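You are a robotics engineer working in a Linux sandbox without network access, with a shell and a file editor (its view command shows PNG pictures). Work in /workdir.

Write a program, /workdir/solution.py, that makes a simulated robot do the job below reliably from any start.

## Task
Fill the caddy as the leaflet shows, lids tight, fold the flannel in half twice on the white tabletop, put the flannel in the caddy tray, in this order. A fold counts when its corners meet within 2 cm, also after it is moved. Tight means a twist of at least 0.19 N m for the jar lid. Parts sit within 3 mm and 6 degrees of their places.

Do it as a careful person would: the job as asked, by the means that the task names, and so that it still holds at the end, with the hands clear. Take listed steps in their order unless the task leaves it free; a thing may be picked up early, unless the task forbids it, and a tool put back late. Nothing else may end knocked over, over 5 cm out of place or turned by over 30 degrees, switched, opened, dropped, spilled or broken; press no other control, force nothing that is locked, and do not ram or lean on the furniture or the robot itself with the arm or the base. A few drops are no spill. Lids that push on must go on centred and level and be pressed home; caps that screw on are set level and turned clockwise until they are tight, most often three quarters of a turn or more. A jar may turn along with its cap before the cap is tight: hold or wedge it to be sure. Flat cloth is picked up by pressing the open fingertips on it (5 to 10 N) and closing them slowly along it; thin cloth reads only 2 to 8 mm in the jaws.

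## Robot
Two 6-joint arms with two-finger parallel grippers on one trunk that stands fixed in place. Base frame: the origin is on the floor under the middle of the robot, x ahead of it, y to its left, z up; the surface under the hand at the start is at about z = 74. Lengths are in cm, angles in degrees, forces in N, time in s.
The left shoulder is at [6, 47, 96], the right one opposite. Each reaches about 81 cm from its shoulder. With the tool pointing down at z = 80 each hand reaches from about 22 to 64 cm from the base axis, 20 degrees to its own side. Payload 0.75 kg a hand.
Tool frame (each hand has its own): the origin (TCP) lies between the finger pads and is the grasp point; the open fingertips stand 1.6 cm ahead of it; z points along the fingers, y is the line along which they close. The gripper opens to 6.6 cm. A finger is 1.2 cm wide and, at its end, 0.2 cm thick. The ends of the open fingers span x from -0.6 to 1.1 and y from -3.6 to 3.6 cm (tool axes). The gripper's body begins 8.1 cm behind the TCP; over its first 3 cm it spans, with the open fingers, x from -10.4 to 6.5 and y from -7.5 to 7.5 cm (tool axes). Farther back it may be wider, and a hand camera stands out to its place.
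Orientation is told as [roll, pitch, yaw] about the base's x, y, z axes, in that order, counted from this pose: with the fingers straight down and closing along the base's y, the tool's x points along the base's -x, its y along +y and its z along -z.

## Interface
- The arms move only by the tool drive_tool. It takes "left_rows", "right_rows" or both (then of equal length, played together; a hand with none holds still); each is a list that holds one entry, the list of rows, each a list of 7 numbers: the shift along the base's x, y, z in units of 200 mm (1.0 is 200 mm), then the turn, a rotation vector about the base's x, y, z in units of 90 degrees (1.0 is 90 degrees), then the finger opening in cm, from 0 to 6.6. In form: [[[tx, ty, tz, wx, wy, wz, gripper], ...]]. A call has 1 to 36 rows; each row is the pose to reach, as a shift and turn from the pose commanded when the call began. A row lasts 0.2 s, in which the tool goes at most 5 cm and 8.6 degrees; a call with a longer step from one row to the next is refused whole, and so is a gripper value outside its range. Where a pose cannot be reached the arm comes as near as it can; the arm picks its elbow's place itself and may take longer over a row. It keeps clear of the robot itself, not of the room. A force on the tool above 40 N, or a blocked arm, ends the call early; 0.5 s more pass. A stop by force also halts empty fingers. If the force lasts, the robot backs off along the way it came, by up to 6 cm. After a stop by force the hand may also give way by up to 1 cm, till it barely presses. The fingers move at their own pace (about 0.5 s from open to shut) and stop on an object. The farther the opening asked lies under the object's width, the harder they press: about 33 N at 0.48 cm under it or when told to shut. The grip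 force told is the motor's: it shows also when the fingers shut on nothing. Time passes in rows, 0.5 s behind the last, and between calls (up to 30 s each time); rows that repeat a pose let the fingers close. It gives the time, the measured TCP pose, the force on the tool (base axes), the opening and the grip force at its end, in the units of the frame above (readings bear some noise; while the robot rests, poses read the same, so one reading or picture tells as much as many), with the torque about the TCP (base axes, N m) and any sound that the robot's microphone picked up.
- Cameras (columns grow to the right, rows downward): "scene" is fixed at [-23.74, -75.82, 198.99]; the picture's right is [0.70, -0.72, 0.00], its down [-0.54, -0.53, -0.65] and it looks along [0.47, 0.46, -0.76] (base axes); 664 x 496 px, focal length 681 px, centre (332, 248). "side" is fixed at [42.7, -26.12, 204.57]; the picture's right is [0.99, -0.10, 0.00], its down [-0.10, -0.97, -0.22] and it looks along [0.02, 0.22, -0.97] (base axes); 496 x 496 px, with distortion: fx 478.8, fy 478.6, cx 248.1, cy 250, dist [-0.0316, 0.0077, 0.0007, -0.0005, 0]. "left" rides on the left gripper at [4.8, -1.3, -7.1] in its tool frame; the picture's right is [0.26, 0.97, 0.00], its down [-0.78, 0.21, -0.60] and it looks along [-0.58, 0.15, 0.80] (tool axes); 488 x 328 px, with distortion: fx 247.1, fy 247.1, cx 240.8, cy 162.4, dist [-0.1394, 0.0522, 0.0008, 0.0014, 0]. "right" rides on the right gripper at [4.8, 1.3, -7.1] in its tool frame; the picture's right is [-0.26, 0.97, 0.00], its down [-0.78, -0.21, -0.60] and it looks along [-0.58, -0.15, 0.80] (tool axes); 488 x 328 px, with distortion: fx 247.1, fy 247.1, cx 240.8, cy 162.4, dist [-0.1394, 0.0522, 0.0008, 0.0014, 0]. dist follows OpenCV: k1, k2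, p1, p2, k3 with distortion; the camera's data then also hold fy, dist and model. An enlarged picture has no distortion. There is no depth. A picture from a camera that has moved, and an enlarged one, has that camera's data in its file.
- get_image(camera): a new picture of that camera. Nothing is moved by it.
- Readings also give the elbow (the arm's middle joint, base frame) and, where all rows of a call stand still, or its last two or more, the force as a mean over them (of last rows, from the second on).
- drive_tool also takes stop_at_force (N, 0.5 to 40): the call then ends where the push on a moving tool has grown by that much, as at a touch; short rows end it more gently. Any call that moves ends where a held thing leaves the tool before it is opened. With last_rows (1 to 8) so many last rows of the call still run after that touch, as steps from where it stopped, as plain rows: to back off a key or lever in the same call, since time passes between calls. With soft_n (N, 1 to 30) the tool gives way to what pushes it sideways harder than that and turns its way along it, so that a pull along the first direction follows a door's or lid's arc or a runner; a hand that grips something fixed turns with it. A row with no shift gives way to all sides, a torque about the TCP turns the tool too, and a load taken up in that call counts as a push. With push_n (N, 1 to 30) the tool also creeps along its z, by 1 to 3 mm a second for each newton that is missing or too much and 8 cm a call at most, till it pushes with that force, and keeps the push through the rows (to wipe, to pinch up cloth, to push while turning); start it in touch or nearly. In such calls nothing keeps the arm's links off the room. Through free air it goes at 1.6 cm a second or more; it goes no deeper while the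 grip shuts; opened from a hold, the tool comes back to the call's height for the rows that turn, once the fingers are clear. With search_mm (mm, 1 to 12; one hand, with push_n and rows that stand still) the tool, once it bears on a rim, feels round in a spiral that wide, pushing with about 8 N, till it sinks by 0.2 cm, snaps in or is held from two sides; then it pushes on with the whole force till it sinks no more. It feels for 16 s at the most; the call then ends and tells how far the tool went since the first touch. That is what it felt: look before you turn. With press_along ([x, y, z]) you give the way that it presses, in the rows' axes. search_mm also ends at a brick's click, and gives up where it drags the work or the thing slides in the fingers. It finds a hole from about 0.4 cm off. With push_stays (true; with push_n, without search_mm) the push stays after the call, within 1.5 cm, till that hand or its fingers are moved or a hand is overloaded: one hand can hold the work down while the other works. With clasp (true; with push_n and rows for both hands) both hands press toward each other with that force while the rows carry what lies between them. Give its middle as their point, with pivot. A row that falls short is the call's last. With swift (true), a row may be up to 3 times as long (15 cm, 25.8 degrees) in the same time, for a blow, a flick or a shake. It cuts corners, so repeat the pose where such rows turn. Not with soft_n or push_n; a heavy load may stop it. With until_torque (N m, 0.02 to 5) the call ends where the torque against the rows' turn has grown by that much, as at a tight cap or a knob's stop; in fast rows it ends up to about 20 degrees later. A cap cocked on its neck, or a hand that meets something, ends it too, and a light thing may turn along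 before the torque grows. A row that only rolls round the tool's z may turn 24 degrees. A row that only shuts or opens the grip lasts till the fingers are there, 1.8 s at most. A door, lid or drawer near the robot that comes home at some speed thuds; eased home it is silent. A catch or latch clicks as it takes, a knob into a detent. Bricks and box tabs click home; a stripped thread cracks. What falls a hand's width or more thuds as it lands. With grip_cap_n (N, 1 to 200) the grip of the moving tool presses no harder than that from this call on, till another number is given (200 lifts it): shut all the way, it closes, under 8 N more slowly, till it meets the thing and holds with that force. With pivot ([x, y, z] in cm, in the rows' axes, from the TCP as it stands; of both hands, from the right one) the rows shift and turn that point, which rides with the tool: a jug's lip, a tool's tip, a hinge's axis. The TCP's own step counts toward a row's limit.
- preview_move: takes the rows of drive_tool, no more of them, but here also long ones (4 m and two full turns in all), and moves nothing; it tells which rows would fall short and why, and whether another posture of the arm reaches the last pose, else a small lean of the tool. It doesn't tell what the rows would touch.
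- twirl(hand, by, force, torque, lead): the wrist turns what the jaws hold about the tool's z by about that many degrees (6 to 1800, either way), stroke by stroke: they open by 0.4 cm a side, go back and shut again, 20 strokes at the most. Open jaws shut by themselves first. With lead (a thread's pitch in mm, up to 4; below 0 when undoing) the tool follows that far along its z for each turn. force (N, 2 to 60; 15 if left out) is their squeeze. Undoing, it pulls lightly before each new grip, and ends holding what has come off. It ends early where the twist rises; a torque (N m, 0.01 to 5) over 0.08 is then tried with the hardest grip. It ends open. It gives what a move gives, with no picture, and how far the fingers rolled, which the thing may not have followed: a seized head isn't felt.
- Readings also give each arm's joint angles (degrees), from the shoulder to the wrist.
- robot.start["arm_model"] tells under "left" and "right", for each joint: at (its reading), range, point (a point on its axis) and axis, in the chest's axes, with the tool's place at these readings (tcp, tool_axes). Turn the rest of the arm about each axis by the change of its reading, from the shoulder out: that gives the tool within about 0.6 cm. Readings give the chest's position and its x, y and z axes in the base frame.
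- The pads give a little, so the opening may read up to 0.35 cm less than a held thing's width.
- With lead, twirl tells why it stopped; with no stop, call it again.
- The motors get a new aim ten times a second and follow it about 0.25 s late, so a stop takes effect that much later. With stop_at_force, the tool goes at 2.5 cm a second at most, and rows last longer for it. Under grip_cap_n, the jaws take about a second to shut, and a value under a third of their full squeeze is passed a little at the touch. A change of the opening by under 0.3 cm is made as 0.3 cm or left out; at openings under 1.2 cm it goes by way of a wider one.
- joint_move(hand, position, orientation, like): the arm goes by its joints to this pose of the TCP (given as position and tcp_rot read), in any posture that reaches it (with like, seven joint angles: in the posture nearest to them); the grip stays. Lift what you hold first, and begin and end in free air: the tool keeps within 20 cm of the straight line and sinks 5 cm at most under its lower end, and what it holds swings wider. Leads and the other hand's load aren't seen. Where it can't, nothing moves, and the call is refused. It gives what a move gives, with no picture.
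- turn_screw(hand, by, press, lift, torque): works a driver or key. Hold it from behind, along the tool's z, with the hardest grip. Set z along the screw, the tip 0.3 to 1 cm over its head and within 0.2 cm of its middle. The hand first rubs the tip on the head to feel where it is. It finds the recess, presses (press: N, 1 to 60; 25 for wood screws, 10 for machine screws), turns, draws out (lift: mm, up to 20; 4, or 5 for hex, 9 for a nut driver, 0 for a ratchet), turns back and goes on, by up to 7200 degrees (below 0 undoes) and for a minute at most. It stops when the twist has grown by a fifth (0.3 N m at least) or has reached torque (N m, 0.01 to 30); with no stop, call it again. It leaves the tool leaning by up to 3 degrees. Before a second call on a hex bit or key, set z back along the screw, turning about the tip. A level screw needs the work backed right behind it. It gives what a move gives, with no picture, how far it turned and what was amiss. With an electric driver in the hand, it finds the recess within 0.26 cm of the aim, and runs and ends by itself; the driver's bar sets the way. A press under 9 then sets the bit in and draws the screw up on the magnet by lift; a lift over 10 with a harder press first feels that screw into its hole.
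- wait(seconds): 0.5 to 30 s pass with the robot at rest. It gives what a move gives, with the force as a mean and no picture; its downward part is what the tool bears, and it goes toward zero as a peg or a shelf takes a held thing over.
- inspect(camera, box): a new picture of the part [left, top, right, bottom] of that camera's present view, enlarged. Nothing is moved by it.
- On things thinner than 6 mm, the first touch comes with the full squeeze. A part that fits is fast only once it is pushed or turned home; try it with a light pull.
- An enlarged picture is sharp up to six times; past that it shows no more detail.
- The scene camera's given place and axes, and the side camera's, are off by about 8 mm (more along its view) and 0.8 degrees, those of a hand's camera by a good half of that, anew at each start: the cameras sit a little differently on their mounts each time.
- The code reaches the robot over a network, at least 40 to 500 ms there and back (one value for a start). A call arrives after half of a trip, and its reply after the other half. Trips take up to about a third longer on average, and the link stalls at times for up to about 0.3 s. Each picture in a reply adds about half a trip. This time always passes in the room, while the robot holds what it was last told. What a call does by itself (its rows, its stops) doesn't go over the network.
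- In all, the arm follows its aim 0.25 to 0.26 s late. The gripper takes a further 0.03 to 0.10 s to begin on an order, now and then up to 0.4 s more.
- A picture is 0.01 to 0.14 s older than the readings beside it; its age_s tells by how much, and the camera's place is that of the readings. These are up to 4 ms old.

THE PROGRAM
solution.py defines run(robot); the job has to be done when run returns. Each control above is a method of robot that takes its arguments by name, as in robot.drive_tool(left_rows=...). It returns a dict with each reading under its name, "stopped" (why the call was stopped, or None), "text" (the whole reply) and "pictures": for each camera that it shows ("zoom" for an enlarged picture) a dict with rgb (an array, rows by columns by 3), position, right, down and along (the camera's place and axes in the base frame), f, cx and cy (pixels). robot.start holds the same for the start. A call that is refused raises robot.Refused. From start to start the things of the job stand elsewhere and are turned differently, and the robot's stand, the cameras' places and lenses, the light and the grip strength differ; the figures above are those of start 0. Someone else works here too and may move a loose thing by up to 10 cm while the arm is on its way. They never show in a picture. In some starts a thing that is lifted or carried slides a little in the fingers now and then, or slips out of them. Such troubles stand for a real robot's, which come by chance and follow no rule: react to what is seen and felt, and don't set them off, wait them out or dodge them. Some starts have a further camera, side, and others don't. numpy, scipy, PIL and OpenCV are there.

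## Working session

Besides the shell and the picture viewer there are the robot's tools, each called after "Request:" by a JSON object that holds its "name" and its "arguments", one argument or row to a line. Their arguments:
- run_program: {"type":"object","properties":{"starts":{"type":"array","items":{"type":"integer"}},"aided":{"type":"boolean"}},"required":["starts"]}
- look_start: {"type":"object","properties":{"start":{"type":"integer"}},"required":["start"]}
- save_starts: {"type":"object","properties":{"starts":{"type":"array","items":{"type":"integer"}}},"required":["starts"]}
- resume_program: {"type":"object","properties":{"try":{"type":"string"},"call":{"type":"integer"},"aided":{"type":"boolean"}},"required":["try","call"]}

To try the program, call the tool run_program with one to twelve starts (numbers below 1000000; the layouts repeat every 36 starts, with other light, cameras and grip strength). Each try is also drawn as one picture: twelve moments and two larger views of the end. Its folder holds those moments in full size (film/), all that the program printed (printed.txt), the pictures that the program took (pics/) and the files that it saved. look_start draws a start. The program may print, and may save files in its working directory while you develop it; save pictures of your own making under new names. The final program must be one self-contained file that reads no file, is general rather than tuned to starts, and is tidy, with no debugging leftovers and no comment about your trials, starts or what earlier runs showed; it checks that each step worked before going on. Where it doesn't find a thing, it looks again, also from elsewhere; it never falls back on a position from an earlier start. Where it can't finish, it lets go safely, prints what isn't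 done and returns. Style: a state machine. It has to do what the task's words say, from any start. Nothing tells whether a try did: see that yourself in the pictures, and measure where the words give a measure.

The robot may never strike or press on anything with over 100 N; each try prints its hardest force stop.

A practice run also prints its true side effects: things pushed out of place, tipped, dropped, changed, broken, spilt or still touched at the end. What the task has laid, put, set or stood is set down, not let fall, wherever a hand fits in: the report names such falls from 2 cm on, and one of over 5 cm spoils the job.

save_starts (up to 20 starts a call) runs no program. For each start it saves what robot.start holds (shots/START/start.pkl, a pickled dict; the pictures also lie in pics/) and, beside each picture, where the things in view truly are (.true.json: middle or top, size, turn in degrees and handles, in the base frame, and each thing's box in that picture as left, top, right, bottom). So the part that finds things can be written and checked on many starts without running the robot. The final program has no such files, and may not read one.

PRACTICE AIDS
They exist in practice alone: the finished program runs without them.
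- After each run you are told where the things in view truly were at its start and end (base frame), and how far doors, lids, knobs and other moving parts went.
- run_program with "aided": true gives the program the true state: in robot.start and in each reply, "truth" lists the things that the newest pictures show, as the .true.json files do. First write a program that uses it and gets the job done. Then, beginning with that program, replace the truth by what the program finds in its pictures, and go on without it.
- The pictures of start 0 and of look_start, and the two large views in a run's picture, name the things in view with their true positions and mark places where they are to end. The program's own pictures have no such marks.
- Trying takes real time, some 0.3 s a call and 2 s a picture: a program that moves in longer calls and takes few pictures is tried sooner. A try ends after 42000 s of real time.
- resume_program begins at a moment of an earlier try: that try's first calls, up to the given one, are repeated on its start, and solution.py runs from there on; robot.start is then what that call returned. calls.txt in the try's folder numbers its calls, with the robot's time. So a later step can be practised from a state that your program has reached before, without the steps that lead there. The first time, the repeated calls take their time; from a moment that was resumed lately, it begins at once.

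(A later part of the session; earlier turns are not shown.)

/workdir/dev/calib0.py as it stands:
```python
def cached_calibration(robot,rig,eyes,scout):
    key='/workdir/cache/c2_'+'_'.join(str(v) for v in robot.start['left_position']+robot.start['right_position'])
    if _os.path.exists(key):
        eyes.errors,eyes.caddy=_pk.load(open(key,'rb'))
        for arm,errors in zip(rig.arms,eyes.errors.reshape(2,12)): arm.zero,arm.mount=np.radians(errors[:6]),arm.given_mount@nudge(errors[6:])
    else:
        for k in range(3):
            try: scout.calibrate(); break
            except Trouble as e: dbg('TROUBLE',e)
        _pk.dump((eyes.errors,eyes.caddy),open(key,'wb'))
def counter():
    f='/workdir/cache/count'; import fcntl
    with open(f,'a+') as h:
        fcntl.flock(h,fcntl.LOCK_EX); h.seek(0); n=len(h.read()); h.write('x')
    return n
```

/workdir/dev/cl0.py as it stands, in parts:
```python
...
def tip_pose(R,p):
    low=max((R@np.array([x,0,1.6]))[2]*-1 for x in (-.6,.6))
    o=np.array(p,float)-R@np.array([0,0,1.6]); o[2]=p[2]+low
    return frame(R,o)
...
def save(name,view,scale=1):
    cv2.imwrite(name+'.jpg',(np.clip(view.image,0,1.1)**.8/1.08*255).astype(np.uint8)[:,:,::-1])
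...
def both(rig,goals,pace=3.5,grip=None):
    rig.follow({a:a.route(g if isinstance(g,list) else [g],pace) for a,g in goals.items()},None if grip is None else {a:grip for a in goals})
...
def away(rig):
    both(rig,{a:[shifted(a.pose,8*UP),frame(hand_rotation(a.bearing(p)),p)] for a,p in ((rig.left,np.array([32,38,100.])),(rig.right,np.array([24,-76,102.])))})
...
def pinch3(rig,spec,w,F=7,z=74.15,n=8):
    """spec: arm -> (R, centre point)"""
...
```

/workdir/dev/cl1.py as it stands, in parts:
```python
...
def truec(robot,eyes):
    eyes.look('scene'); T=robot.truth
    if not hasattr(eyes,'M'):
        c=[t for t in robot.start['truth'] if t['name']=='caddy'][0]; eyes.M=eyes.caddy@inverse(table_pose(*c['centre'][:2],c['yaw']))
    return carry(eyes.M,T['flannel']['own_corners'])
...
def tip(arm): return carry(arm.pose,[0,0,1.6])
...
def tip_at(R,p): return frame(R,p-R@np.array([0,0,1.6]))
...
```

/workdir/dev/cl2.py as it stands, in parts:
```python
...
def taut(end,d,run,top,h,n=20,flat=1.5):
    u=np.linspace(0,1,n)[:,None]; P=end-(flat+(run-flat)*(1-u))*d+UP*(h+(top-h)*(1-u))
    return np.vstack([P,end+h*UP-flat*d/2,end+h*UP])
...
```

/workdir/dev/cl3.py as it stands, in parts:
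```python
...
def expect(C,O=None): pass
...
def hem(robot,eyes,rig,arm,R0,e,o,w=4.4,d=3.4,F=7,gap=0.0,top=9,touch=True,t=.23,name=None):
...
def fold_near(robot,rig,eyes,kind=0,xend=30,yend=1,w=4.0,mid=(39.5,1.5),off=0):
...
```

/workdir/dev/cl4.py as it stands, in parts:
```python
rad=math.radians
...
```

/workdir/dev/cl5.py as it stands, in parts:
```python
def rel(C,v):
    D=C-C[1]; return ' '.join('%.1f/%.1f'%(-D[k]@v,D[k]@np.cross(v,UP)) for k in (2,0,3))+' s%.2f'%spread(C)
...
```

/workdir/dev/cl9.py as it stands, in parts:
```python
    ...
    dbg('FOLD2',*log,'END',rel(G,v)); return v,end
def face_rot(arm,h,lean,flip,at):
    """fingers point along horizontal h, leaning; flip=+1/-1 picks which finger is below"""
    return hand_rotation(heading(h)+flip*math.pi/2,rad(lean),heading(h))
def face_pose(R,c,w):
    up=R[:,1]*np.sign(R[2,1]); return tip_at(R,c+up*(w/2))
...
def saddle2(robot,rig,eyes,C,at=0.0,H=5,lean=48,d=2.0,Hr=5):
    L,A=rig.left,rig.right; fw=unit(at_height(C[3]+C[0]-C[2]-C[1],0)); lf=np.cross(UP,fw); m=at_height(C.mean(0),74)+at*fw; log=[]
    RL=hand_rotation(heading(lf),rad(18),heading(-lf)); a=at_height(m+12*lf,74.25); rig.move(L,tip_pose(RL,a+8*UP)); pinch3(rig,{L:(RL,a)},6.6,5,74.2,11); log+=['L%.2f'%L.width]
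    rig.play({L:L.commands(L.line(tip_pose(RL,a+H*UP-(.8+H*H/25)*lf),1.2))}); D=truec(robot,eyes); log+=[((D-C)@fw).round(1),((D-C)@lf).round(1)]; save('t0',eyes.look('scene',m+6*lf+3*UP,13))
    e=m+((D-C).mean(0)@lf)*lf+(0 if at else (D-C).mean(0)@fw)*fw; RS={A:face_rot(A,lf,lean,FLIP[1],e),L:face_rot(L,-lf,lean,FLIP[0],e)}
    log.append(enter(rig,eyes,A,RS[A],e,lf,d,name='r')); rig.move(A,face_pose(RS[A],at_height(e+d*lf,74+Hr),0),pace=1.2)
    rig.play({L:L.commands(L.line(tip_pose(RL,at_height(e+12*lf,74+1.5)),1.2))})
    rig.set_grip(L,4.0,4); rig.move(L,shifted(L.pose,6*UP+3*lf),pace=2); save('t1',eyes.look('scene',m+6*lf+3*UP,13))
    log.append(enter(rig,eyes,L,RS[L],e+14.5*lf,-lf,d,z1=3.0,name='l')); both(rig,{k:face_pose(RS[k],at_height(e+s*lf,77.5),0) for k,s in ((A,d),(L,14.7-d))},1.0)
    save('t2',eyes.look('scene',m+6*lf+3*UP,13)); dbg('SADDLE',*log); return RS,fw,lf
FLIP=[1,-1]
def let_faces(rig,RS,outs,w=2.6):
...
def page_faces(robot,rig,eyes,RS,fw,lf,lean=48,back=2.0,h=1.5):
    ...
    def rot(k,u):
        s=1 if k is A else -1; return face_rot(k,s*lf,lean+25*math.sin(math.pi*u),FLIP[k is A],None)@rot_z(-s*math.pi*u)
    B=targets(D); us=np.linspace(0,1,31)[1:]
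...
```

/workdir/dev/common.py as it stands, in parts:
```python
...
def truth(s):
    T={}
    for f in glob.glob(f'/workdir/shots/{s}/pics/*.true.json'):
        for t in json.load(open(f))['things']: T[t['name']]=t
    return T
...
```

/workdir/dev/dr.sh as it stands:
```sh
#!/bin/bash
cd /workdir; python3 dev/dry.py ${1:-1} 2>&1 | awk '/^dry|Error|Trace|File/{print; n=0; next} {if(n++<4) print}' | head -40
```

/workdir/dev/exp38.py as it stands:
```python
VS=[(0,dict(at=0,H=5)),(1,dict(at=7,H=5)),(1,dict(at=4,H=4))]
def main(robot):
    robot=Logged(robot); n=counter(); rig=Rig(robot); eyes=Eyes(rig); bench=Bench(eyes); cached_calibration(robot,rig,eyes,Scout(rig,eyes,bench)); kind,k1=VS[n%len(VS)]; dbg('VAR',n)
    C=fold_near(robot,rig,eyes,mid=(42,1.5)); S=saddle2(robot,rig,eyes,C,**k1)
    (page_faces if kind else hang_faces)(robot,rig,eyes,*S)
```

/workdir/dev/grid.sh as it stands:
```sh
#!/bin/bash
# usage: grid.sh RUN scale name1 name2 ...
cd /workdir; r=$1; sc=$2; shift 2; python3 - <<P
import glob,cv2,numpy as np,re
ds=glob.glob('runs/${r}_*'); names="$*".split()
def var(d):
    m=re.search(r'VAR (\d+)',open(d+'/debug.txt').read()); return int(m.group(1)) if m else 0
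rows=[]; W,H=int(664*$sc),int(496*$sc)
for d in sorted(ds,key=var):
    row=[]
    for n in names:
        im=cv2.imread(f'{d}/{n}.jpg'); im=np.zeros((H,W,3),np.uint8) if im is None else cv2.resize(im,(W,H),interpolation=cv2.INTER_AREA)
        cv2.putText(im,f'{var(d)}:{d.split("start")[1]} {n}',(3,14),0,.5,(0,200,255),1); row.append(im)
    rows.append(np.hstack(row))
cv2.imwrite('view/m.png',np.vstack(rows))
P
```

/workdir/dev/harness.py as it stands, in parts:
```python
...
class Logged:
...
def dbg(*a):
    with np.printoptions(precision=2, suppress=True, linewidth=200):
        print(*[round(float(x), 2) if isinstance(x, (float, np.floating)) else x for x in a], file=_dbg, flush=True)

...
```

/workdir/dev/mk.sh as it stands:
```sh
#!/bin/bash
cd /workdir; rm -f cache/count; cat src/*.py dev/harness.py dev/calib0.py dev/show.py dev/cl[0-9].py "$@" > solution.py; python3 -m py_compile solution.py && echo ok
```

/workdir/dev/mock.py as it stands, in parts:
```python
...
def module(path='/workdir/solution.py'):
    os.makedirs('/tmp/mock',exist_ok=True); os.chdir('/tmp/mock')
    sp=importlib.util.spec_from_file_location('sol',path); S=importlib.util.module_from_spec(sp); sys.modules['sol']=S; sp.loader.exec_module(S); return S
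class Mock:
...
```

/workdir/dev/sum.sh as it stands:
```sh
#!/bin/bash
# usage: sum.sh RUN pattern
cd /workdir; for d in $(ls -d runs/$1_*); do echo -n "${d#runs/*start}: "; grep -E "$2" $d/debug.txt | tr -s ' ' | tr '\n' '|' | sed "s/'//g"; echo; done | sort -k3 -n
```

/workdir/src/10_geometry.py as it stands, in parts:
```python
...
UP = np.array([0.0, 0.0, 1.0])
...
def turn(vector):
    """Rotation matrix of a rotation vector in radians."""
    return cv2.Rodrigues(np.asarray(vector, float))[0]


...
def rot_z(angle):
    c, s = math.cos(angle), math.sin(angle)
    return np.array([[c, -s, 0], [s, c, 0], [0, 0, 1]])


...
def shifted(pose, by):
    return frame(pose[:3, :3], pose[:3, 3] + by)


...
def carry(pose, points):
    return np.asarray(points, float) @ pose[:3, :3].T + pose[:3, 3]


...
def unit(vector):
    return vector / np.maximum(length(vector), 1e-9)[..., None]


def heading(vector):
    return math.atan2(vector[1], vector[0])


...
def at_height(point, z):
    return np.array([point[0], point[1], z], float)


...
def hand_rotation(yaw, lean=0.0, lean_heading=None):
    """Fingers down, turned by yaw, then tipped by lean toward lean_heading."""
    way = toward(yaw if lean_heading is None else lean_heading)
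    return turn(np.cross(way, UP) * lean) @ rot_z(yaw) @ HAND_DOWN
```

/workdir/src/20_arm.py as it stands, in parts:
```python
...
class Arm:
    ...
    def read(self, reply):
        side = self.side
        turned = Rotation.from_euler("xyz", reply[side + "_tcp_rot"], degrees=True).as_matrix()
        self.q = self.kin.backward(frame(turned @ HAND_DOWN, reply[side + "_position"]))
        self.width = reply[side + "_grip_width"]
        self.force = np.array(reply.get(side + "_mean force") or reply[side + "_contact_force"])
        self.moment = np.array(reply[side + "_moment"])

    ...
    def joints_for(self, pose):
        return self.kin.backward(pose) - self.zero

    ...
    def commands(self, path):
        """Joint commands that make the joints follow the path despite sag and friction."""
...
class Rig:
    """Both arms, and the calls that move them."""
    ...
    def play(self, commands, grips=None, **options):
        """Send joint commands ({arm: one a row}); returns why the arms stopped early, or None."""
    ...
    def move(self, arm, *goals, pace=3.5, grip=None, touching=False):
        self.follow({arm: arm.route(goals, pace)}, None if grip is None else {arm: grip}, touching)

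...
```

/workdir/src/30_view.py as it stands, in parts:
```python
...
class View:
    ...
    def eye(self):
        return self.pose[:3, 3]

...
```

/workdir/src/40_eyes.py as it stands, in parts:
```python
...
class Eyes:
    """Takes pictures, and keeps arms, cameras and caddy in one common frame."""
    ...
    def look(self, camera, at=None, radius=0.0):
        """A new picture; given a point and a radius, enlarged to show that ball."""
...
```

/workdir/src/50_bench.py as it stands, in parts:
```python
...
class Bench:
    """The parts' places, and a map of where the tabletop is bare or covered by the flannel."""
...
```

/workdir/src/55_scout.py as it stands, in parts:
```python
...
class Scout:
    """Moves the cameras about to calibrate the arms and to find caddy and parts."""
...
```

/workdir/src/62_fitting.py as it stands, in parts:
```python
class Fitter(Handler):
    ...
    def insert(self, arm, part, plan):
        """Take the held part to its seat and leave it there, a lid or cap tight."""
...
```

```bash
cd /workdir && cat > /tmp/j.py <<'E'
import sys; sys.path.insert(0,'/workdir/dev')
from mock import *
S=module(); m=Mock(S); X,Y=np.eye(3)[:2]
for arm,s,y in ((m.rig.right,1,-4),(m.rig.left,-1,7)):
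  for flip in (1,-1):
    print(arm.side,flip)
    for u in np.linspace(0,1,6):
        R=S.face_rot(arm,s*Y,48+18*math.sin(math.pi*u),flip,None)@S.rot_z(-s*math.pi*u)
        p=np.array([42+12.5*math.cos(math.pi*u),y,76+10*math.sin(math.pi*u)])
        print('  ',p.round(),np.degrees(arm.joints_for(S.tip_at(R,p))).round(), 'cam side x',R[:,0].round(2))
print(np.degrees(arm.kin.low),np.degrees(arm.kin.high))
E
python3 /tmp/j.py
```

```text
right 1
   [54. -4. 76.] [ 29.  62.  57.  58.  50. 174.] cam side x [ 1. -0. -0.]
   [52. -4. 82.] [ 28.  52.  72.  74.  51. 124.] cam side x [0.81 0.31 0.5 ]
   [46. -4. 86.] [30. 41. 92. 90. 51. 72.] cam side x [0.31 0.4  0.86]
   [38. -4. 86.] [ 36.  32. 109. 102.  49.  24.] cam side x [-0.31  0.4   0.86]
   [32. -4. 82.] [ 44.  30. 119. 111.  41. -20.] cam side x [-0.81  0.31  0.5 ]
   [30. -4. 76.] [ 49.  35. 118. 112.  32. -55.] cam side x [-1.  0.  0.]
right -1
   [54. -4. 76.] [29. 62. 57. 58. 50. -6.] cam side x [-1.  0. -0.]
   [52. -4. 82.] [ 28.  52.  72.  74.  51. -56.] cam side x [-0.81 -0.31 -0.5 ]
   [46. -4. 86.] [  30.   41.   92.   90.   51. -108.] cam side x [-0.31 -0.4  -0.86]
   [38. -4. 86.] [  36.   32.  109.  102.   49. -156.] cam side x [ 0.31 -0.4  -0.86]
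   [32. -4. 82.] [ 44.  30. 119. 111.  41. 160.] cam side x [ 0.81 -0.31 -0.5 ]
   [30. -4. 76.] [ 49.  35. 118. 112.  32. 125.] cam side x [ 1. -0. -0.]
left 1
   [54.  7. 76.] [-26.  59.  64. -60.  51.  11.] cam side x [-1. -0. -0.]
   [52.  7. 82.] [-25.  50.  77. -75.  53.  60.] cam side x [-0.81  0.31 -0.5 ]
   [46.  7. 86.] [-27.  39.  96. -89.  54. 110.] cam side x [-0.31  0.4  -0.86]
   [38.  7. 86.] [ -32.   31.  113. -101.   51.  158.] cam side x [ 0.31  0.4  -0.86]
   [32.  7. 82.] [ -40.   28.  123. -110.   44. -157.] cam side x [ 0.81  0.31 -0.5 ]
   [30.  7. 76.] [ -46.   33.  123. -112.   34. -120.] cam side x [ 1.  0. -0.]
left -1
   [54.  7. 76.] [ -26.   59.   64.  -60.   51. -169.] cam side x [ 1.  0. -0.]
   [52.  7. 82.] [ -25.   50.   77.  -75.   53. -120.] cam side x [ 0.81 -0.31  0.5 ]
   [46.  7. 86.] [-27.  39.  96. -89.  54. -70.] cam side x [ 0.31 -0.4   0.86]
   [38.  7. 86.] [ -32.   31.  113. -101.   51.  -22.] cam side x [-0.31 -0.4   0.86]
   [32.  7. 82.] [ -40.   28.  123. -110.   44.   23.] cam side x [-0.81 -0.31  0.5 ]
   [30.  7. 76.] [ -46.   33.  123. -112.   34.   60.] cam side x [-1. -0.  0.]
[-175. -104.    2. -175. -105. -175.] [175.  70. 178. 175. 126. 175.]
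```

```bash
cd /workdir && python3 - <<'E'
s=open('dev/cl9.py').read()
s=s.replace('''def face_rot(arm,h,lean,flip,at):
    """fingers point along horizontal h, leaning; flip=+1/-1 picks which finger is below"""
''','''def face_rot(arm,h,lean,flip,at):
    """fingers point along horizontal h, leaning; flip=+1/-1 picks which finger is below"""
    h=rot_z(rad(at)*(-1 if arm.side=='right' else 1))@h
''')
s=s.replace("RS={A:face_rot(A,lf,lean,FLIP[1],e),L:face_rot(L,-lf,lean,FLIP[0],e)}","RS={A:face_rot(A,lf,lean,FLIP[1],14*(at>0)),L:face_rot(L,-lf,lean,FLIP[0],14*(at>0))}")
s=s.replace("lean+25*math.sin(math.pi*u),FLIP[k is A],None)","lean+20*math.sin(math.pi*u),FLIP[k is A],14*math.cos(math.pi*u))")
s=s.replace("FLIP=[1,-1]","FLIP=[-1,1]")
open('dev/cl9.py','w').write(s)
E
sed -i 's/mid=(42,1.5)/mid=(40.5,2.5)/' dev/exp38.py; dev/mk.sh dev/exp38.py && dev/dr.sh 3
```

```text
ok
REACH right [40.6 -3.8 93.3] [  39.   25.   94.   59.   42. -176.]
REACH right [40.6 -3.8 93.4] [  39.   25.   93.   59.   42. -178.]
REACH right [40.6 -3.8 93.4] [  39.   25.   93.   59.   42. -179.]
REACH right [40.6 -3.8 93.4] [ 39.  25.  93.  59.  42. 180.]
dry 0 done
REACH right [53.9 -3.  78. ] [  34.   56.   67.   63.   34. -175.]
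REACH right [53.9 -3.  77.9] [  34.   56.   67.   63.   34. -177.]
REACH right [53.9 -3.  77.9] [  34.   56.   67.   63.   34. -178.]
REACH right [53.9 -3.  77.9] [  34.   56.   67.   63.   34. -178.]
dry 1 done
REACH right [52.  -3.  78.3] [ 35.  53.  74.  67.  32. 176.]
REACH right [52.7 -3.1 78.1] [ 35.  54.  72.  65.  33. 178.]
REACH right [53.2 -3.1 78. ] [ 34.  55.  70.  64.  33. 179.]
REACH right [53.5 -3.1 77.9] [ 34.  55.  69.  63.  34. 180.]
dry 2 done
```

```bash
cd /workdir && python3 - <<'E'
s=open('dev/cl9.py').read()
s=s.replace('''    h=rot_z(rad(at)*(-1 if arm.side=='right' else 1))@h
    return hand_rotation(heading(h)+flip*math.pi/2,rad(lean),heading(h))''','''    return hand_rotation(heading(h)+flip*math.pi/2,rad(lean),heading(h))@rot_z(rad(at)*(-1 if arm.side=='right' else 1))''')
s=s.replace("RS={A:face_rot(A,lf,lean,FLIP[1],14*(at>0)),L:face_rot(L,-lf,lean,FLIP[0],14*(at>0))}","f=1 if at else -1; RS={A:face_rot(A,lf,lean,f*FLIP[1],17*(at>0)),L:face_rot(L,-lf,lean,f*FLIP[0],17*(at>0))}")
s=s.replace("FLIP[k is A],14*math.cos(math.pi*u))@rot_z(-s*math.pi*u)","FLIP[k is A],17+163*u)")
open('dev/cl9.py','w').write(s)
E
dev/mk.sh dev/exp38.py && dev/dr.sh 3
```

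```text
ok
dry 0 done
dry 1 done
dry 2 done
```

Request:
{"name": "run_program", "arguments": {
  "starts": [33,69,105,141,177,213],
  "aided": true
}}

```text
start 33: the program ran to its end; ended at 130 s after 67 calls; force stops 1, the hardest at 56 N; side effects: soak jar is still touched; flannel is still touched; picture: runs/054_start33/film.png
truly, at the start (base frame, cm): caddy middle [46.9, -31.0, 75.5], turned 70.0 degrees; soaking jar middle [32.6, 28.0, 76.8], turned -9.0 degrees; ring sieve middle [32.9, 40.0, 76.3], turned 20.0 degrees; silver wash bottle middle [48.6, 54.4, 78.5], turned 135.0 degrees; eye loupe middle [44.2, 34.2, 76.2], turned -122.0 degrees; ring brush middle [26.3, 32.2, 78.5], turned -59.0 degrees; jar lid middle [54.0, 41.6, 74.7], turned 42.0 degrees; bottle cap middle [50.0, 23.3, 75.0], turned -127.0 degrees; flannel middle [47.0, 6.3, 74.2], its own corners [[30.8, 19.1, 74.1], [33.7, -9.3, 74.3], [63.2, -6.6, 74.1], [60.5, 21.9, 74.1]], 97% lying open; white tabletop top [56.2, 7.5, 74.0], turned -90.0 degrees; caddy tray top [42.6, -29.5, 74.8], turned 70.0 degrees
truly, at the end (base frame, cm): caddy middle [46.9, -31.0, 75.5], turned 70.0 degrees; soaking jar middle [34.5, 27.8, 76.8], turned -20.0 degrees; ring sieve middle [32.9, 40.0, 76.3], turned 20.0 degrees; silver wash bottle middle [48.6, 54.4, 78.5], turned 135.0 degrees; eye loupe middle [44.2, 34.2, 76.2], turned -122.0 degrees; ring brush middle [26.3, 32.2, 78.5], turned -59.0 degrees; jar lid middle [54.0, 41.6, 74.7], turned 42.0 degrees; bottle cap middle [50.0, 23.3, 75.0], turned -127.0 degrees; flannel middle [36.4, 4.3, 75.5], its own corners [[38.7, 6.6, 74.9], [31.9, -1.4, 74.1], [32.0, -1.8, 74.2], [39.2, 3.0, 78.5]], 18% lying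 open; white tabletop top [56.2, 7.5, 74.0], turned -90.0 degrees; caddy tray top [42.6, -29.5, 74.8], turned 70.0 degrees; leaflet middle [77.1, -4.9, 87.3], turned -91.0 degrees

start 69: the program ran to its end; ended at 149 s after 76 calls; force stops 0; side effects: none; picture: runs/054_start69/film.png
truly, at the start (base frame, cm): caddy middle [46.9, -31.1, 75.5], turned 70.0 degrees; soaking jar middle [32.6, 27.9, 76.8], turned -9.0 degrees; ring sieve middle [32.9, 40.0, 76.3], turned 20.0 degrees; silver wash bottle middle [48.6, 54.3, 78.5], turned 135.0 degrees; eye loupe middle [44.2, 34.2, 76.2], turned -122.0 degrees; ring brush middle [26.3, 32.2, 78.5], turned -59.0 degrees; jar lid middle [54.0, 41.6, 74.7], turned 42.0 degrees; bottle cap middle [50.0, 23.3, 75.0], turned -127.0 degrees; flannel middle [47.0, 6.3, 74.2], its own corners [[30.8, 19.1, 74.1], [33.6, -9.3, 74.3], [63.2, -6.6, 74.1], [60.5, 21.9, 74.1]], 97% lying open; white tabletop top [56.2, 7.5, 74.0], turned -90.0 degrees; caddy tray top [42.6, -29.5, 74.8], turned 70.0 degrees
truly, at the end (base frame, cm): caddy middle [46.9, -31.1, 75.5], turned 70.0 degrees; soaking jar middle [32.6, 27.9, 76.8], turned -9.0 degrees; ring sieve middle [32.9, 40.0, 76.3], turned 20.0 degrees; silver wash bottle middle [48.6, 54.3, 78.5], turned 135.0 degrees; eye loupe middle [44.2, 34.2, 76.2], turned -122.0 degrees; ring brush middle [26.3, 32.2, 78.5], turned -59.0 degrees; jar lid middle [54.0, 41.6, 74.7], turned 42.0 degrees; bottle cap middle [50.0, 23.3, 75.0], turned -127.0 degrees; flannel middle [41.9, 0.8, 75.5], its own corners [[46.3, 3.5, 79.7], [36.0, -6.1, 74.1], [35.1, -7.4, 74.2], [43.0, 2.1, 81.0]], 22% lying open; white tabletop top [56.2, 7.5, 74.0], turned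 -90.0 degrees; caddy tray top [42.6, -29.5, 74.8], turned 70.0 degrees

start 105: the program ran to its end; ended at 149 s after 75 calls; force stops 0; side effects: none; picture: runs/054_start105/film.png
truly, at the start (base frame, cm): caddy middle [46.9, -31.1, 75.5], turned 70.0 degrees; soaking jar middle [32.6, 27.9, 76.8], turned -9.0 degrees; ring sieve middle [32.9, 40.0, 76.3], turned 20.0 degrees; silver wash bottle middle [48.6, 54.3, 78.5], turned 135.0 degrees; eye loupe middle [44.2, 34.2, 76.2], turned -122.0 degrees; ring brush middle [26.3, 32.2, 78.5], turned -59.0 degrees; jar lid middle [54.0, 41.6, 74.7], turned 42.0 degrees; bottle cap middle [50.0, 23.3, 75.0], turned -127.0 degrees; flannel middle [47.0, 6.3, 74.2], its own corners [[30.8, 19.1, 74.1], [33.6, -9.3, 74.3], [63.2, -6.6, 74.1], [60.5, 21.9, 74.1]], 97% lying open; white tabletop top [56.2, 7.5, 74.0], turned -90.0 degrees; caddy tray top [42.6, -29.5, 74.8], turned 70.0 degrees
truly, at the end (base frame, cm): caddy middle [46.9, -31.1, 75.5], turned 70.0 degrees; soaking jar middle [32.6, 27.9, 76.8], turned -9.0 degrees; ring sieve middle [32.9, 40.0, 76.3], turned 20.0 degrees; silver wash bottle middle [48.6, 54.3, 78.5], turned 135.0 degrees; eye loupe middle [44.2, 34.2, 76.2], turned -122.0 degrees; ring brush middle [26.3, 32.2, 78.5], turned -59.0 degrees; jar lid middle [54.0, 41.6, 74.7], turned 42.0 degrees; bottle cap middle [50.0, 23.3, 75.0], turned -127.0 degrees; flannel middle [43.2, 4.1, 74.8], its own corners [[58.2, 2.2, 74.1], [29.5, -2.7, 74.1], [30.0, -3.4, 74.2], [54.0, -1.6, 74.1]], 42% lying open; white tabletop top [56.2, 7.5, 74.0], turned -90.0 degrees; caddy tray top [42.6, -29.5, 74.8], turned 70.0 degrees

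start 141: the program ran to its end; ended at 149 s after 65 calls; force stops 0; side effects: none; picture: runs/054_start141/film.png
truly, at the start (base frame, cm): caddy middle [46.9, -31.1, 75.5], turned 70.0 degrees; soaking jar middle [32.6, 27.9, 76.8], turned -9.0 degrees; ring sieve middle [32.9, 40.0, 76.3], turned 20.0 degrees; silver wash bottle middle [48.6, 54.3, 78.5], turned 135.0 degrees; eye loupe middle [44.2, 34.2, 76.2], turned -122.0 degrees; ring brush middle [26.3, 32.2, 78.5], turned -59.0 degrees; jar lid middle [54.0, 41.6, 74.7], turned 42.0 degrees; bottle cap middle [50.0, 23.3, 75.0], turned -127.0 degrees; flannel middle [47.0, 6.3, 74.2], its own corners [[30.8, 19.1, 74.1], [33.6, -9.3, 74.3], [63.2, -6.6, 74.1], [60.5, 21.9, 74.1]], 97% lying open; white tabletop top [56.2, 7.5, 74.0], turned -90.0 degrees; caddy tray top [42.6, -29.5, 74.8], turned 70.0 degrees
truly, at the end (base frame, cm): caddy middle [46.9, -31.1, 75.5], turned 70.0 degrees; soaking jar middle [32.4, 30.7, 76.8], turned -6.0 degrees; ring sieve middle [32.9, 40.0, 76.3], turned 20.0 degrees; silver wash bottle middle [48.6, 54.3, 78.5], turned 135.0 degrees; eye loupe middle [44.2, 34.2, 76.2], turned -122.0 degrees; ring brush middle [26.3, 32.2, 78.5], turned -59.0 degrees; jar lid middle [54.0, 41.6, 74.7], turned 42.0 degrees; bottle cap middle [50.0, 23.3, 75.0], turned -127.0 degrees; flannel middle [36.8, 6.5, 74.6], its own corners [[47.5, 1.3, 74.1], [41.6, -0.3, 74.3], [40.6, -0.8, 74.1], [47.5, 1.4, 74.2]], 30% lying open; white tabletop top [56.2, 7.5, 74.0], turned -90.0 degrees; caddy tray top [42.6, -29.5, 74.8], turned 70.0 degrees

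start 177: the program ran to its end; ended at 144 s after 75 calls; force stops 0; side effects: none; picture: runs/054_start177/film.png
truly, at the start (base frame, cm): caddy middle [46.9, -31.1, 75.5], turned 70.0 degrees; soaking jar middle [32.6, 27.9, 76.8], turned -9.0 degrees; ring sieve middle [32.9, 40.0, 76.3], turned 20.0 degrees; silver wash bottle middle [48.6, 54.3, 78.5], turned 135.0 degrees; eye loupe middle [44.2, 34.2, 76.2], turned -122.0 degrees; ring brush middle [26.3, 32.2, 78.5], turned -59.0 degrees; jar lid middle [54.0, 41.6, 74.7], turned 42.0 degrees; bottle cap middle [50.0, 23.3, 75.0], turned -127.0 degrees; flannel middle [47.0, 6.3, 74.2], its own corners [[30.8, 19.1, 74.1], [33.6, -9.3, 74.3], [63.2, -6.6, 74.1], [60.5, 21.9, 74.1]], 97% lying open; white tabletop top [56.2, 7.5, 74.0], turned -90.0 degrees; caddy tray top [42.6, -29.5, 74.8], turned 70.0 degrees
truly, at the end (base frame, cm): caddy middle [46.9, -31.1, 75.5], turned 70.0 degrees; soaking jar middle [32.7, 29.1, 76.8], turned -11.0 degrees; ring sieve middle [32.9, 40.0, 76.3], turned 20.0 degrees; silver wash bottle middle [48.6, 54.3, 78.5], turned 135.0 degrees; eye loupe middle [44.2, 34.2, 76.2], turned -122.0 degrees; ring brush middle [26.3, 32.2, 78.5], turned -59.0 degrees; jar lid middle [54.0, 41.6, 74.7], turned 42.0 degrees; bottle cap middle [50.0, 23.3, 75.0], turned -127.0 degrees; flannel middle [41.8, 2.8, 74.9], its own corners [[56.1, -1.1, 74.1], [27.4, -2.4, 74.1], [29.9, -3.7, 74.3], [51.5, -3.3, 74.2]], 42% lying open; white tabletop top [56.2, 7.5, 74.0], turned -90.0 degrees; caddy tray top [42.6, -29.5, 74.8], turned 70.0 degrees

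start 213: the program ran to its end; ended at 140 s after 64 calls; force stops 0; side effects: none; picture: runs/054_start213/film.png
truly, at the start (base frame, cm): caddy middle [46.9, -31.0, 75.5], turned 70.0 degrees; soaking jar middle [32.6, 28.0, 76.8], turned -9.0 degrees; ring sieve middle [32.9, 40.0, 76.3], turned 20.0 degrees; silver wash bottle middle [48.6, 54.4, 78.5], turned 135.0 degrees; eye loupe middle [44.2, 34.2, 76.2], turned -122.0 degrees; ring brush middle [26.3, 32.2, 78.5], turned -59.0 degrees; jar lid middle [54.0, 41.6, 74.7], turned 42.0 degrees; bottle cap middle [50.0, 23.3, 75.0], turned -127.0 degrees; flannel middle [47.0, 6.3, 74.2], its own corners [[30.8, 19.1, 74.1], [33.7, -9.3, 74.3], [63.2, -6.6, 74.1], [60.5, 21.9, 74.1]], 97% lying open; white tabletop top [56.2, 7.5, 74.0], turned -90.0 degrees; caddy tray top [42.6, -29.5, 74.8], turned 70.0 degrees
truly, at the end (base frame, cm): caddy middle [46.9, -31.0, 75.5], turned 70.0 degrees; soaking jar middle [32.6, 30.1, 76.8], turned -4.0 degrees; ring sieve middle [32.9, 40.0, 76.3], turned 20.0 degrees; silver wash bottle middle [48.6, 54.4, 78.5], turned 135.0 degrees; eye loupe middle [44.2, 34.2, 76.2], turned -122.0 degrees; ring brush middle [26.3, 32.2, 78.5], turned -59.0 degrees; jar lid middle [54.0, 41.6, 74.7], turned 42.0 degrees; bottle cap middle [50.0, 23.3, 75.0], turned -127.0 degrees; flannel middle [40.8, 2.2, 75.6], its own corners [[54.2, -0.5, 74.1], [34.3, 7.8, 74.1], [42.2, -3.3, 75.8], [44.8, -5.4, 74.1]], 29% lying open; white tabletop top [56.2, 7.5, 74.0], turned -90.0 degrees; caddy tray top [42.6, -29.5, 74.8], turned 70.0 degrees
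```

```bash
cd /workdir && dev/sum.sh 054 'VAR|GAP1|SADDLE|FOLD2|STOP'; grep -A12 CRASH runs/054_start33/debug.txt | tail -4 | cut -c1-200; dev/grid.sh 054 0.4 t0 r0 r2 t1 t2 t3 t4 2>/dev/null
```

```text
141: VAR 0|GAP1 [[0.6, 0.1, 0.2], [0.5, -0.0, 0.1]] z [0.1 0.1 0.3 0.3]|SADDLE L0.33 [-1.3 1.5 1.4 -1.1] [4.1 3.4 3.5 4.4] r0.24 l0.29|FOLD2 [-10.6 -11.2 -12.7 -12.5] laid -1.0/-0.5 5.9/1.3 6.1/1.6 s7.37 END -1.0/-0.5 5.9/1.4 5.9/1.5 s7.24|
105: VAR 1|GAP1 [[0.5, 0.1, 0.2], [0.5, 0.2, 0.1]] z [0.1 0.1 0.2 0.3]|SADDLE L0.31 [0.4 1.7 1.7 0.5] [3.2 2.6 2.8 3.5] r0.42 l0.00|FOLD2 r0.00 l0.00 [[3.3, 2.5, -1.4], [-0.9, -1.4, -1.4]] slid0.0/0.0 laid -1.4/1.8 -28.8/-4.1 -24.4/-0.4 s29.09 END -0.5/0.7 -28.9/-3.7 -24.5/-0.1 s29.12|
69: VAR 2|GAP1 [[3.4, -0.9, 0.0], [1.0, -1.1, 0.1]] z [0.1 0.1 0.2 0.1]|SADDLE L0.36 [-0.4 0.8 0.6 -0.1] [2. 2.5 2.7 2.2] r0.40 l0.00|FOLD2 r0.34 l0.00 [[4.5, -2.8, -1.8], [4.0, -5.8, -1.2]] slid0.2/-0.2 laid 0.9/1.3 -10.3/-2.9 -8.1/-2.8 s14.20 END 0.9/1.3 -10.4/-9.5 -7.1/-8.1 s16.57|
213: VAR 3|GAP1 [[0.6, 0.1, 0.2], [0.7, -0.0, 0.2]] z [0.1 0.1 0.2 0.3]|SADDLE L0.38 [-1.6 1.6 1.3 -1.4] [3.2 3.6 3.8 3.3] r0.19 l0.00|FOLD2 [-13.2 -16.9 -16.9 -11.9] laid 7.8/-11.0 19.6/-9.0 10.0/-13.7 s21.56 END 7.5/-11.4 19.6/-9.0 10.0/-13.6 s21.56|
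33: VAR 4|GAP1 [[0.9, -0.0, 0.1], [0.7, -0.0, 0.2]] z [0.1 0.1 0.3 0.2]|SADDLE L0.45 [0.5 2. 2.3 0.9] [3. 3.6 3.9 3.7] r0.34 l0.00|
177: VAR 5|GAP1 [[0.7, -0.0, 0.1], [0.4, -0.1, 0.2]] z [0.1 0.1 0.3 0.2]|SADDLE L0.29 [ 0.3 1.2 1.2 -1. ] [1.6 2.7 2.9 2. ] r0.34 l0.00|FOLD2 r0.00 l0.00 [[3.6, -0.6, -1.6], [-1.0, -2.8, -1.5]] slid0.0/0.0 laid -2.5/1.4 -28.7/-0.3 -24.1/1.7 s28.73 END -2.5/1.4 -28.7/-0.3 -24.1/1.7 s28.73|
  File "solution.py", line 351, in follow
    raise Trouble(stop)
<run_path>.Trouble: stopped in row 5 (left hand): the force on the tool passed its limit at 56 N (the readings are from after the stop); the commanded pose is now the measured one
```

View /workdir/view/m.png

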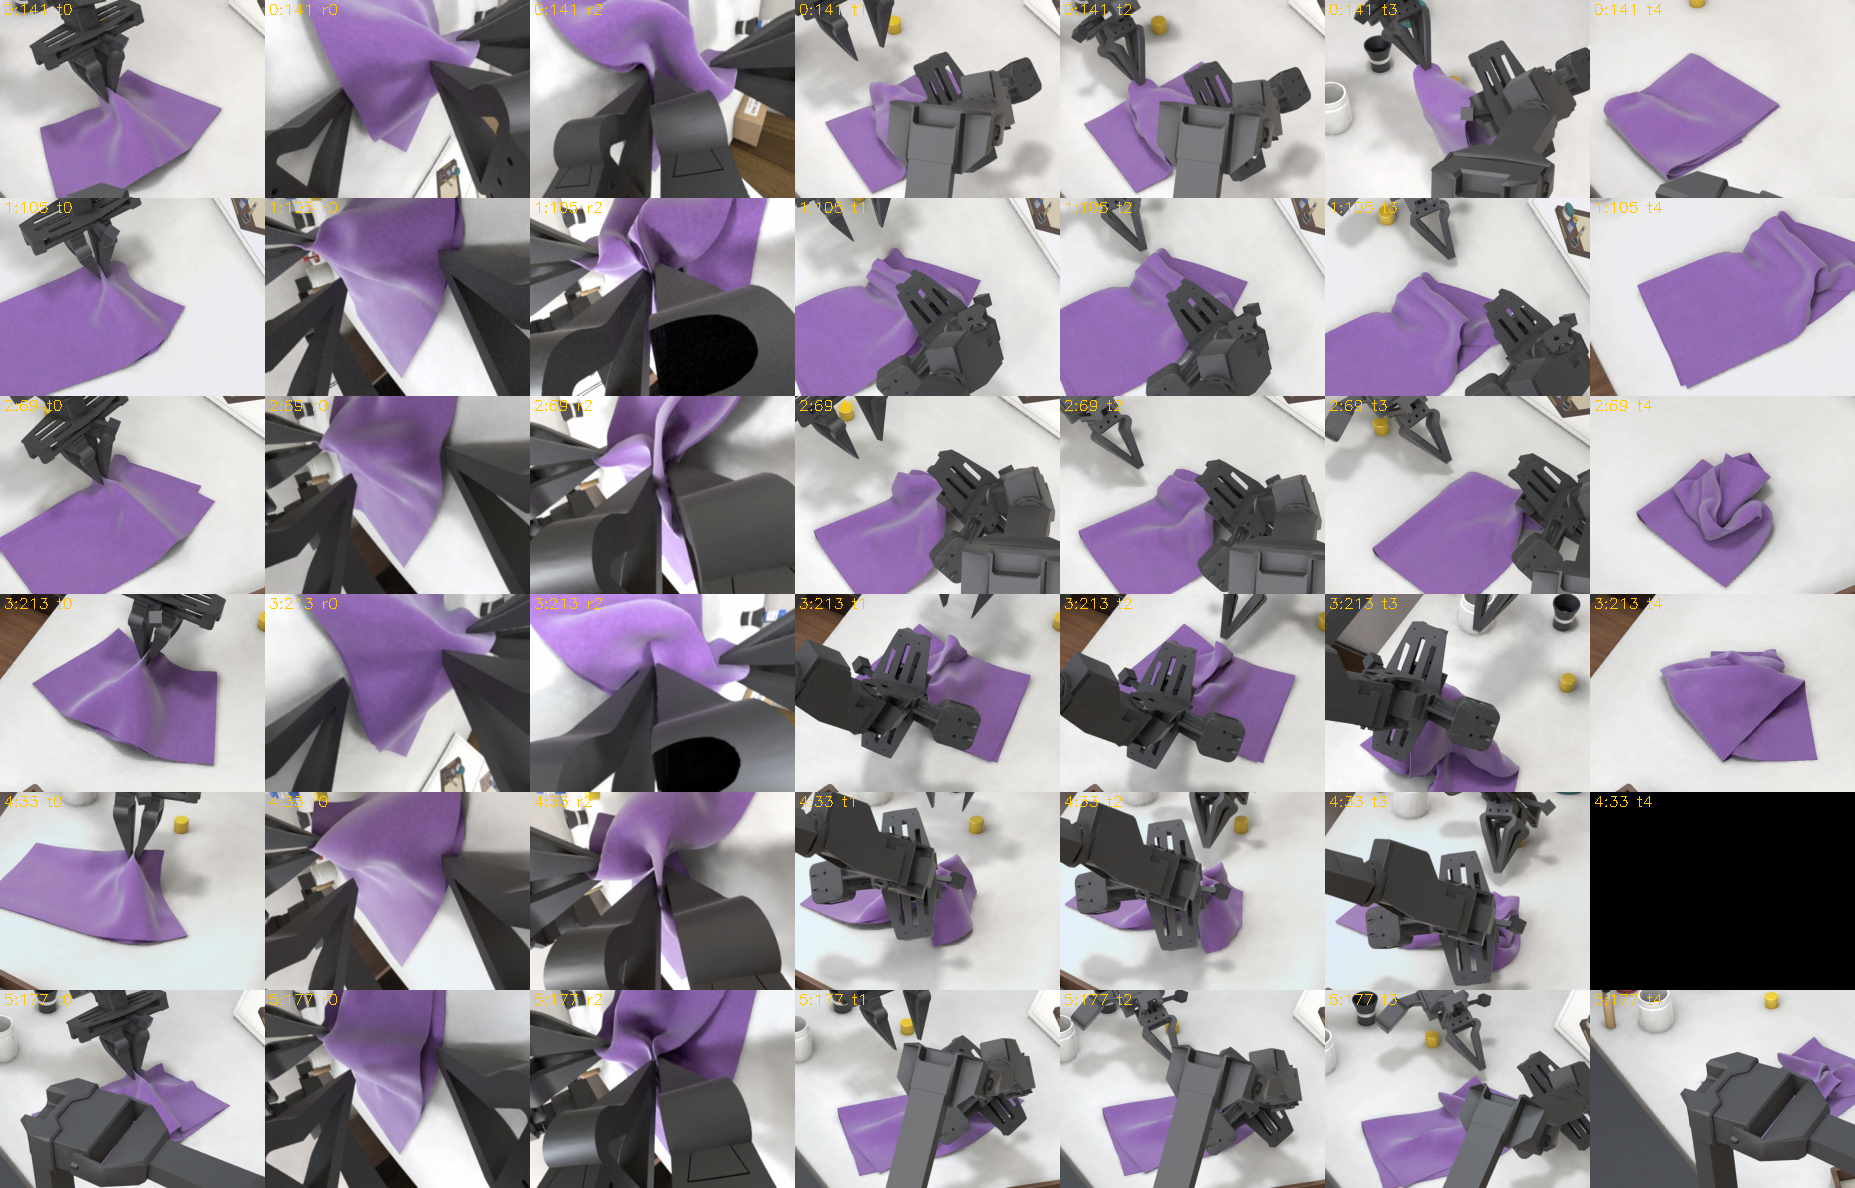

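```bash
cd /workdir
cat >> dev/cl9.py <<'E'
def v3(robot,rig,eyes,C,ridge=0,w=4.2,d=3.2,xend=33,leanr=28,tw=0):
    L,A=rig.left,rig.right; fw=unit(at_height(C[3]+C[0]-C[2]-C[1],0)); lf=np.cross(UP,fw); m=at_height(C.mean(0),74); m=m+lf*((C@lf).min()+.15-m@lf); log=[]
    O=carry(eyes.M,robot.truth['flannel']['corners']); W=float(np.sort(O@lf)[-2:].mean()-m@lf); log.append('W%.1f'%W)
    R0=hand_rotation(heading(fw),rad(8)); rig.move(A,tip_pose(R0,m+2*lf+9*UP)); log+=hem(robot,eyes,rig,A,R0,m,-lf,w,d,7)
    RS={A:turn(np.cross(lf,UP)*rad(leanr))@R0}; a={A:at_height(tip(A),74.6)}; rig.move(A,tip_at(RS[A],a[A]),pace=1.2)
    if ridge:
        RS[L]=hand_rotation(heading(lf),rad(20),heading(-lf)); g=at_height(m+(W-2.8)*lf,74.25); rig.move(L,tip_pose(RS[L],g+9*UP+3*lf)); pinch3(rig,{L:(RS[L],g)},ridge,5,74.2,10); log.append('L%.2f'%L.width); drop=ridge/2
    else:
        R0=hand_rotation(heading(fw),rad(-14)); rig.move(A,tip_at(turn(np.cross(fw,UP)*rad(12))@RS[A],a[A]),pace=1.2)
        rig.move(L,tip_pose(R0,m+(W+1)*lf+9*UP)); log+=hem(robot,eyes,rig,L,R0,m+W*lf,lf,w,d,7); RS[L]=turn(np.cross(-lf,UP)*rad(20))@hand_rotation(heading(fw)); drop=0
        rig.move(L,tip_at(turn(np.cross(-lf,UP)*rad(20))@R0,at_height(tip(L),74.6)),pace=1.2)
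    a[L]=at_height(tip(L),74.6); a[L]+=.15*lf; save('t1',eyes.look('scene',m+7*lf,13)); log.append(((truec(robot,eyes)-C)@fw).round(1))
    RS[A]=turn(np.cross(lf,UP)*rad(leanr))@hand_rotation(heading(fw)); dz={A:0,L:-drop}
    both(rig,{k:tip_at(RS[k],at_height(a[k],91.5+dz[k])) for k in RS},1.5); D=truec(robot,eyes); log.append((D-tip(A))[[2,1,0,3],2].round(1)); save('t3',eyes.look('scene',(tip(A)+tip(L))/2-6*UP,13))
    T={k:taut(at_height(a[k]+(xend-a[k][0])*fw,74.3),-fw,18,14.5,.8) for k in RS}
    if drop:
        back=unit(T[L][0]-T[L][10]); T[L]=np.array([p+drop*(u*fw-(1-u)*UP) for p,u in zip(T[L],np.linspace(0,1,len(T[L]))**.6)]); T[L][:,2]=np.maximum(T[L][:,2],75.0)
    both(rig,{k:tip_at(RS[k],T[k][0]+2*UP) for k in RS},1.5); rig.play({k:k.commands([k.joints_for(tip_at(RS[k],c)) for c in T[k]]) for k in RS}); log.append('laid '+rel(truec(robot,eyes),-fw))
    ws=[1,2,3,4,4]; rig.play({k:k.commands([k.joints_for(tip_at(RS[k],T[k][-1]+.25*x*UP)) for x in ws]) for k in RS},{k:ws for k in RS})
    both(rig,{k:shifted(k.pose,7*UP-fw+s*lf) for k,s in ((A,-1),(L,1))},1.5); away(rig)
    G=truec(robot,eyes); save('t4',eyes.look('scene',np.array([xend+7,m[1]+7,74]),12)); dbg('FOLD2',*log,'END',rel(G,-fw)); return -fw,np.array([xend,m[1]+7.4,74])
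E
cat > dev/exp39.py <<'E'
VS=[dict(ridge=4.2),dict()]
def main(robot):
    robot=Logged(robot); n=counter(); rig=Rig(robot); eyes=Eyes(rig); bench=Bench(eyes); cached_calibration(robot,rig,eyes,Scout(rig,eyes,bench)); k1=VS[n%len(VS)]; dbg('VAR',n)
    C=fold_near(robot,rig,eyes,mid=(39.5,1.5)); expect(C,[C[1],C[0],C[0]+14.8*Y,C[1]+14.8*Y]); v3(robot,rig,eyes,C,**k1)
E
dev/mk.sh dev/exp39.py && dev/dr.sh 2
```

```text
ok
REACH right [39.  -2.7 74.3] [ 60.  72.  31. -18.  91.  59.]
REACH right [38.3 -3.7 74.3] [ 61.  78.  20. -21. 101.  57.]
REACH right [37.2 -5.  74.5] [ 62.  84.  11. -24. 111.  56.]
REACH right [37.2 -5.  74.5] [ 62.  84.  11. -24. 111.  56.]
dry 0 done
REACH right [39.  -2.7 74.3] [ 60.  72.  31. -18.  91.  59.]
REACH right [38.3 -3.7 74.3] [ 61.  78.  20. -21. 101.  57.]
REACH right [37.2 -5.  74.5] [ 62.  84.  11. -24. 111.  56.]
REACH right [37.2 -5.  74.5] [ 62.  84.  11. -24. 111.  56.]
dry 1 done
```

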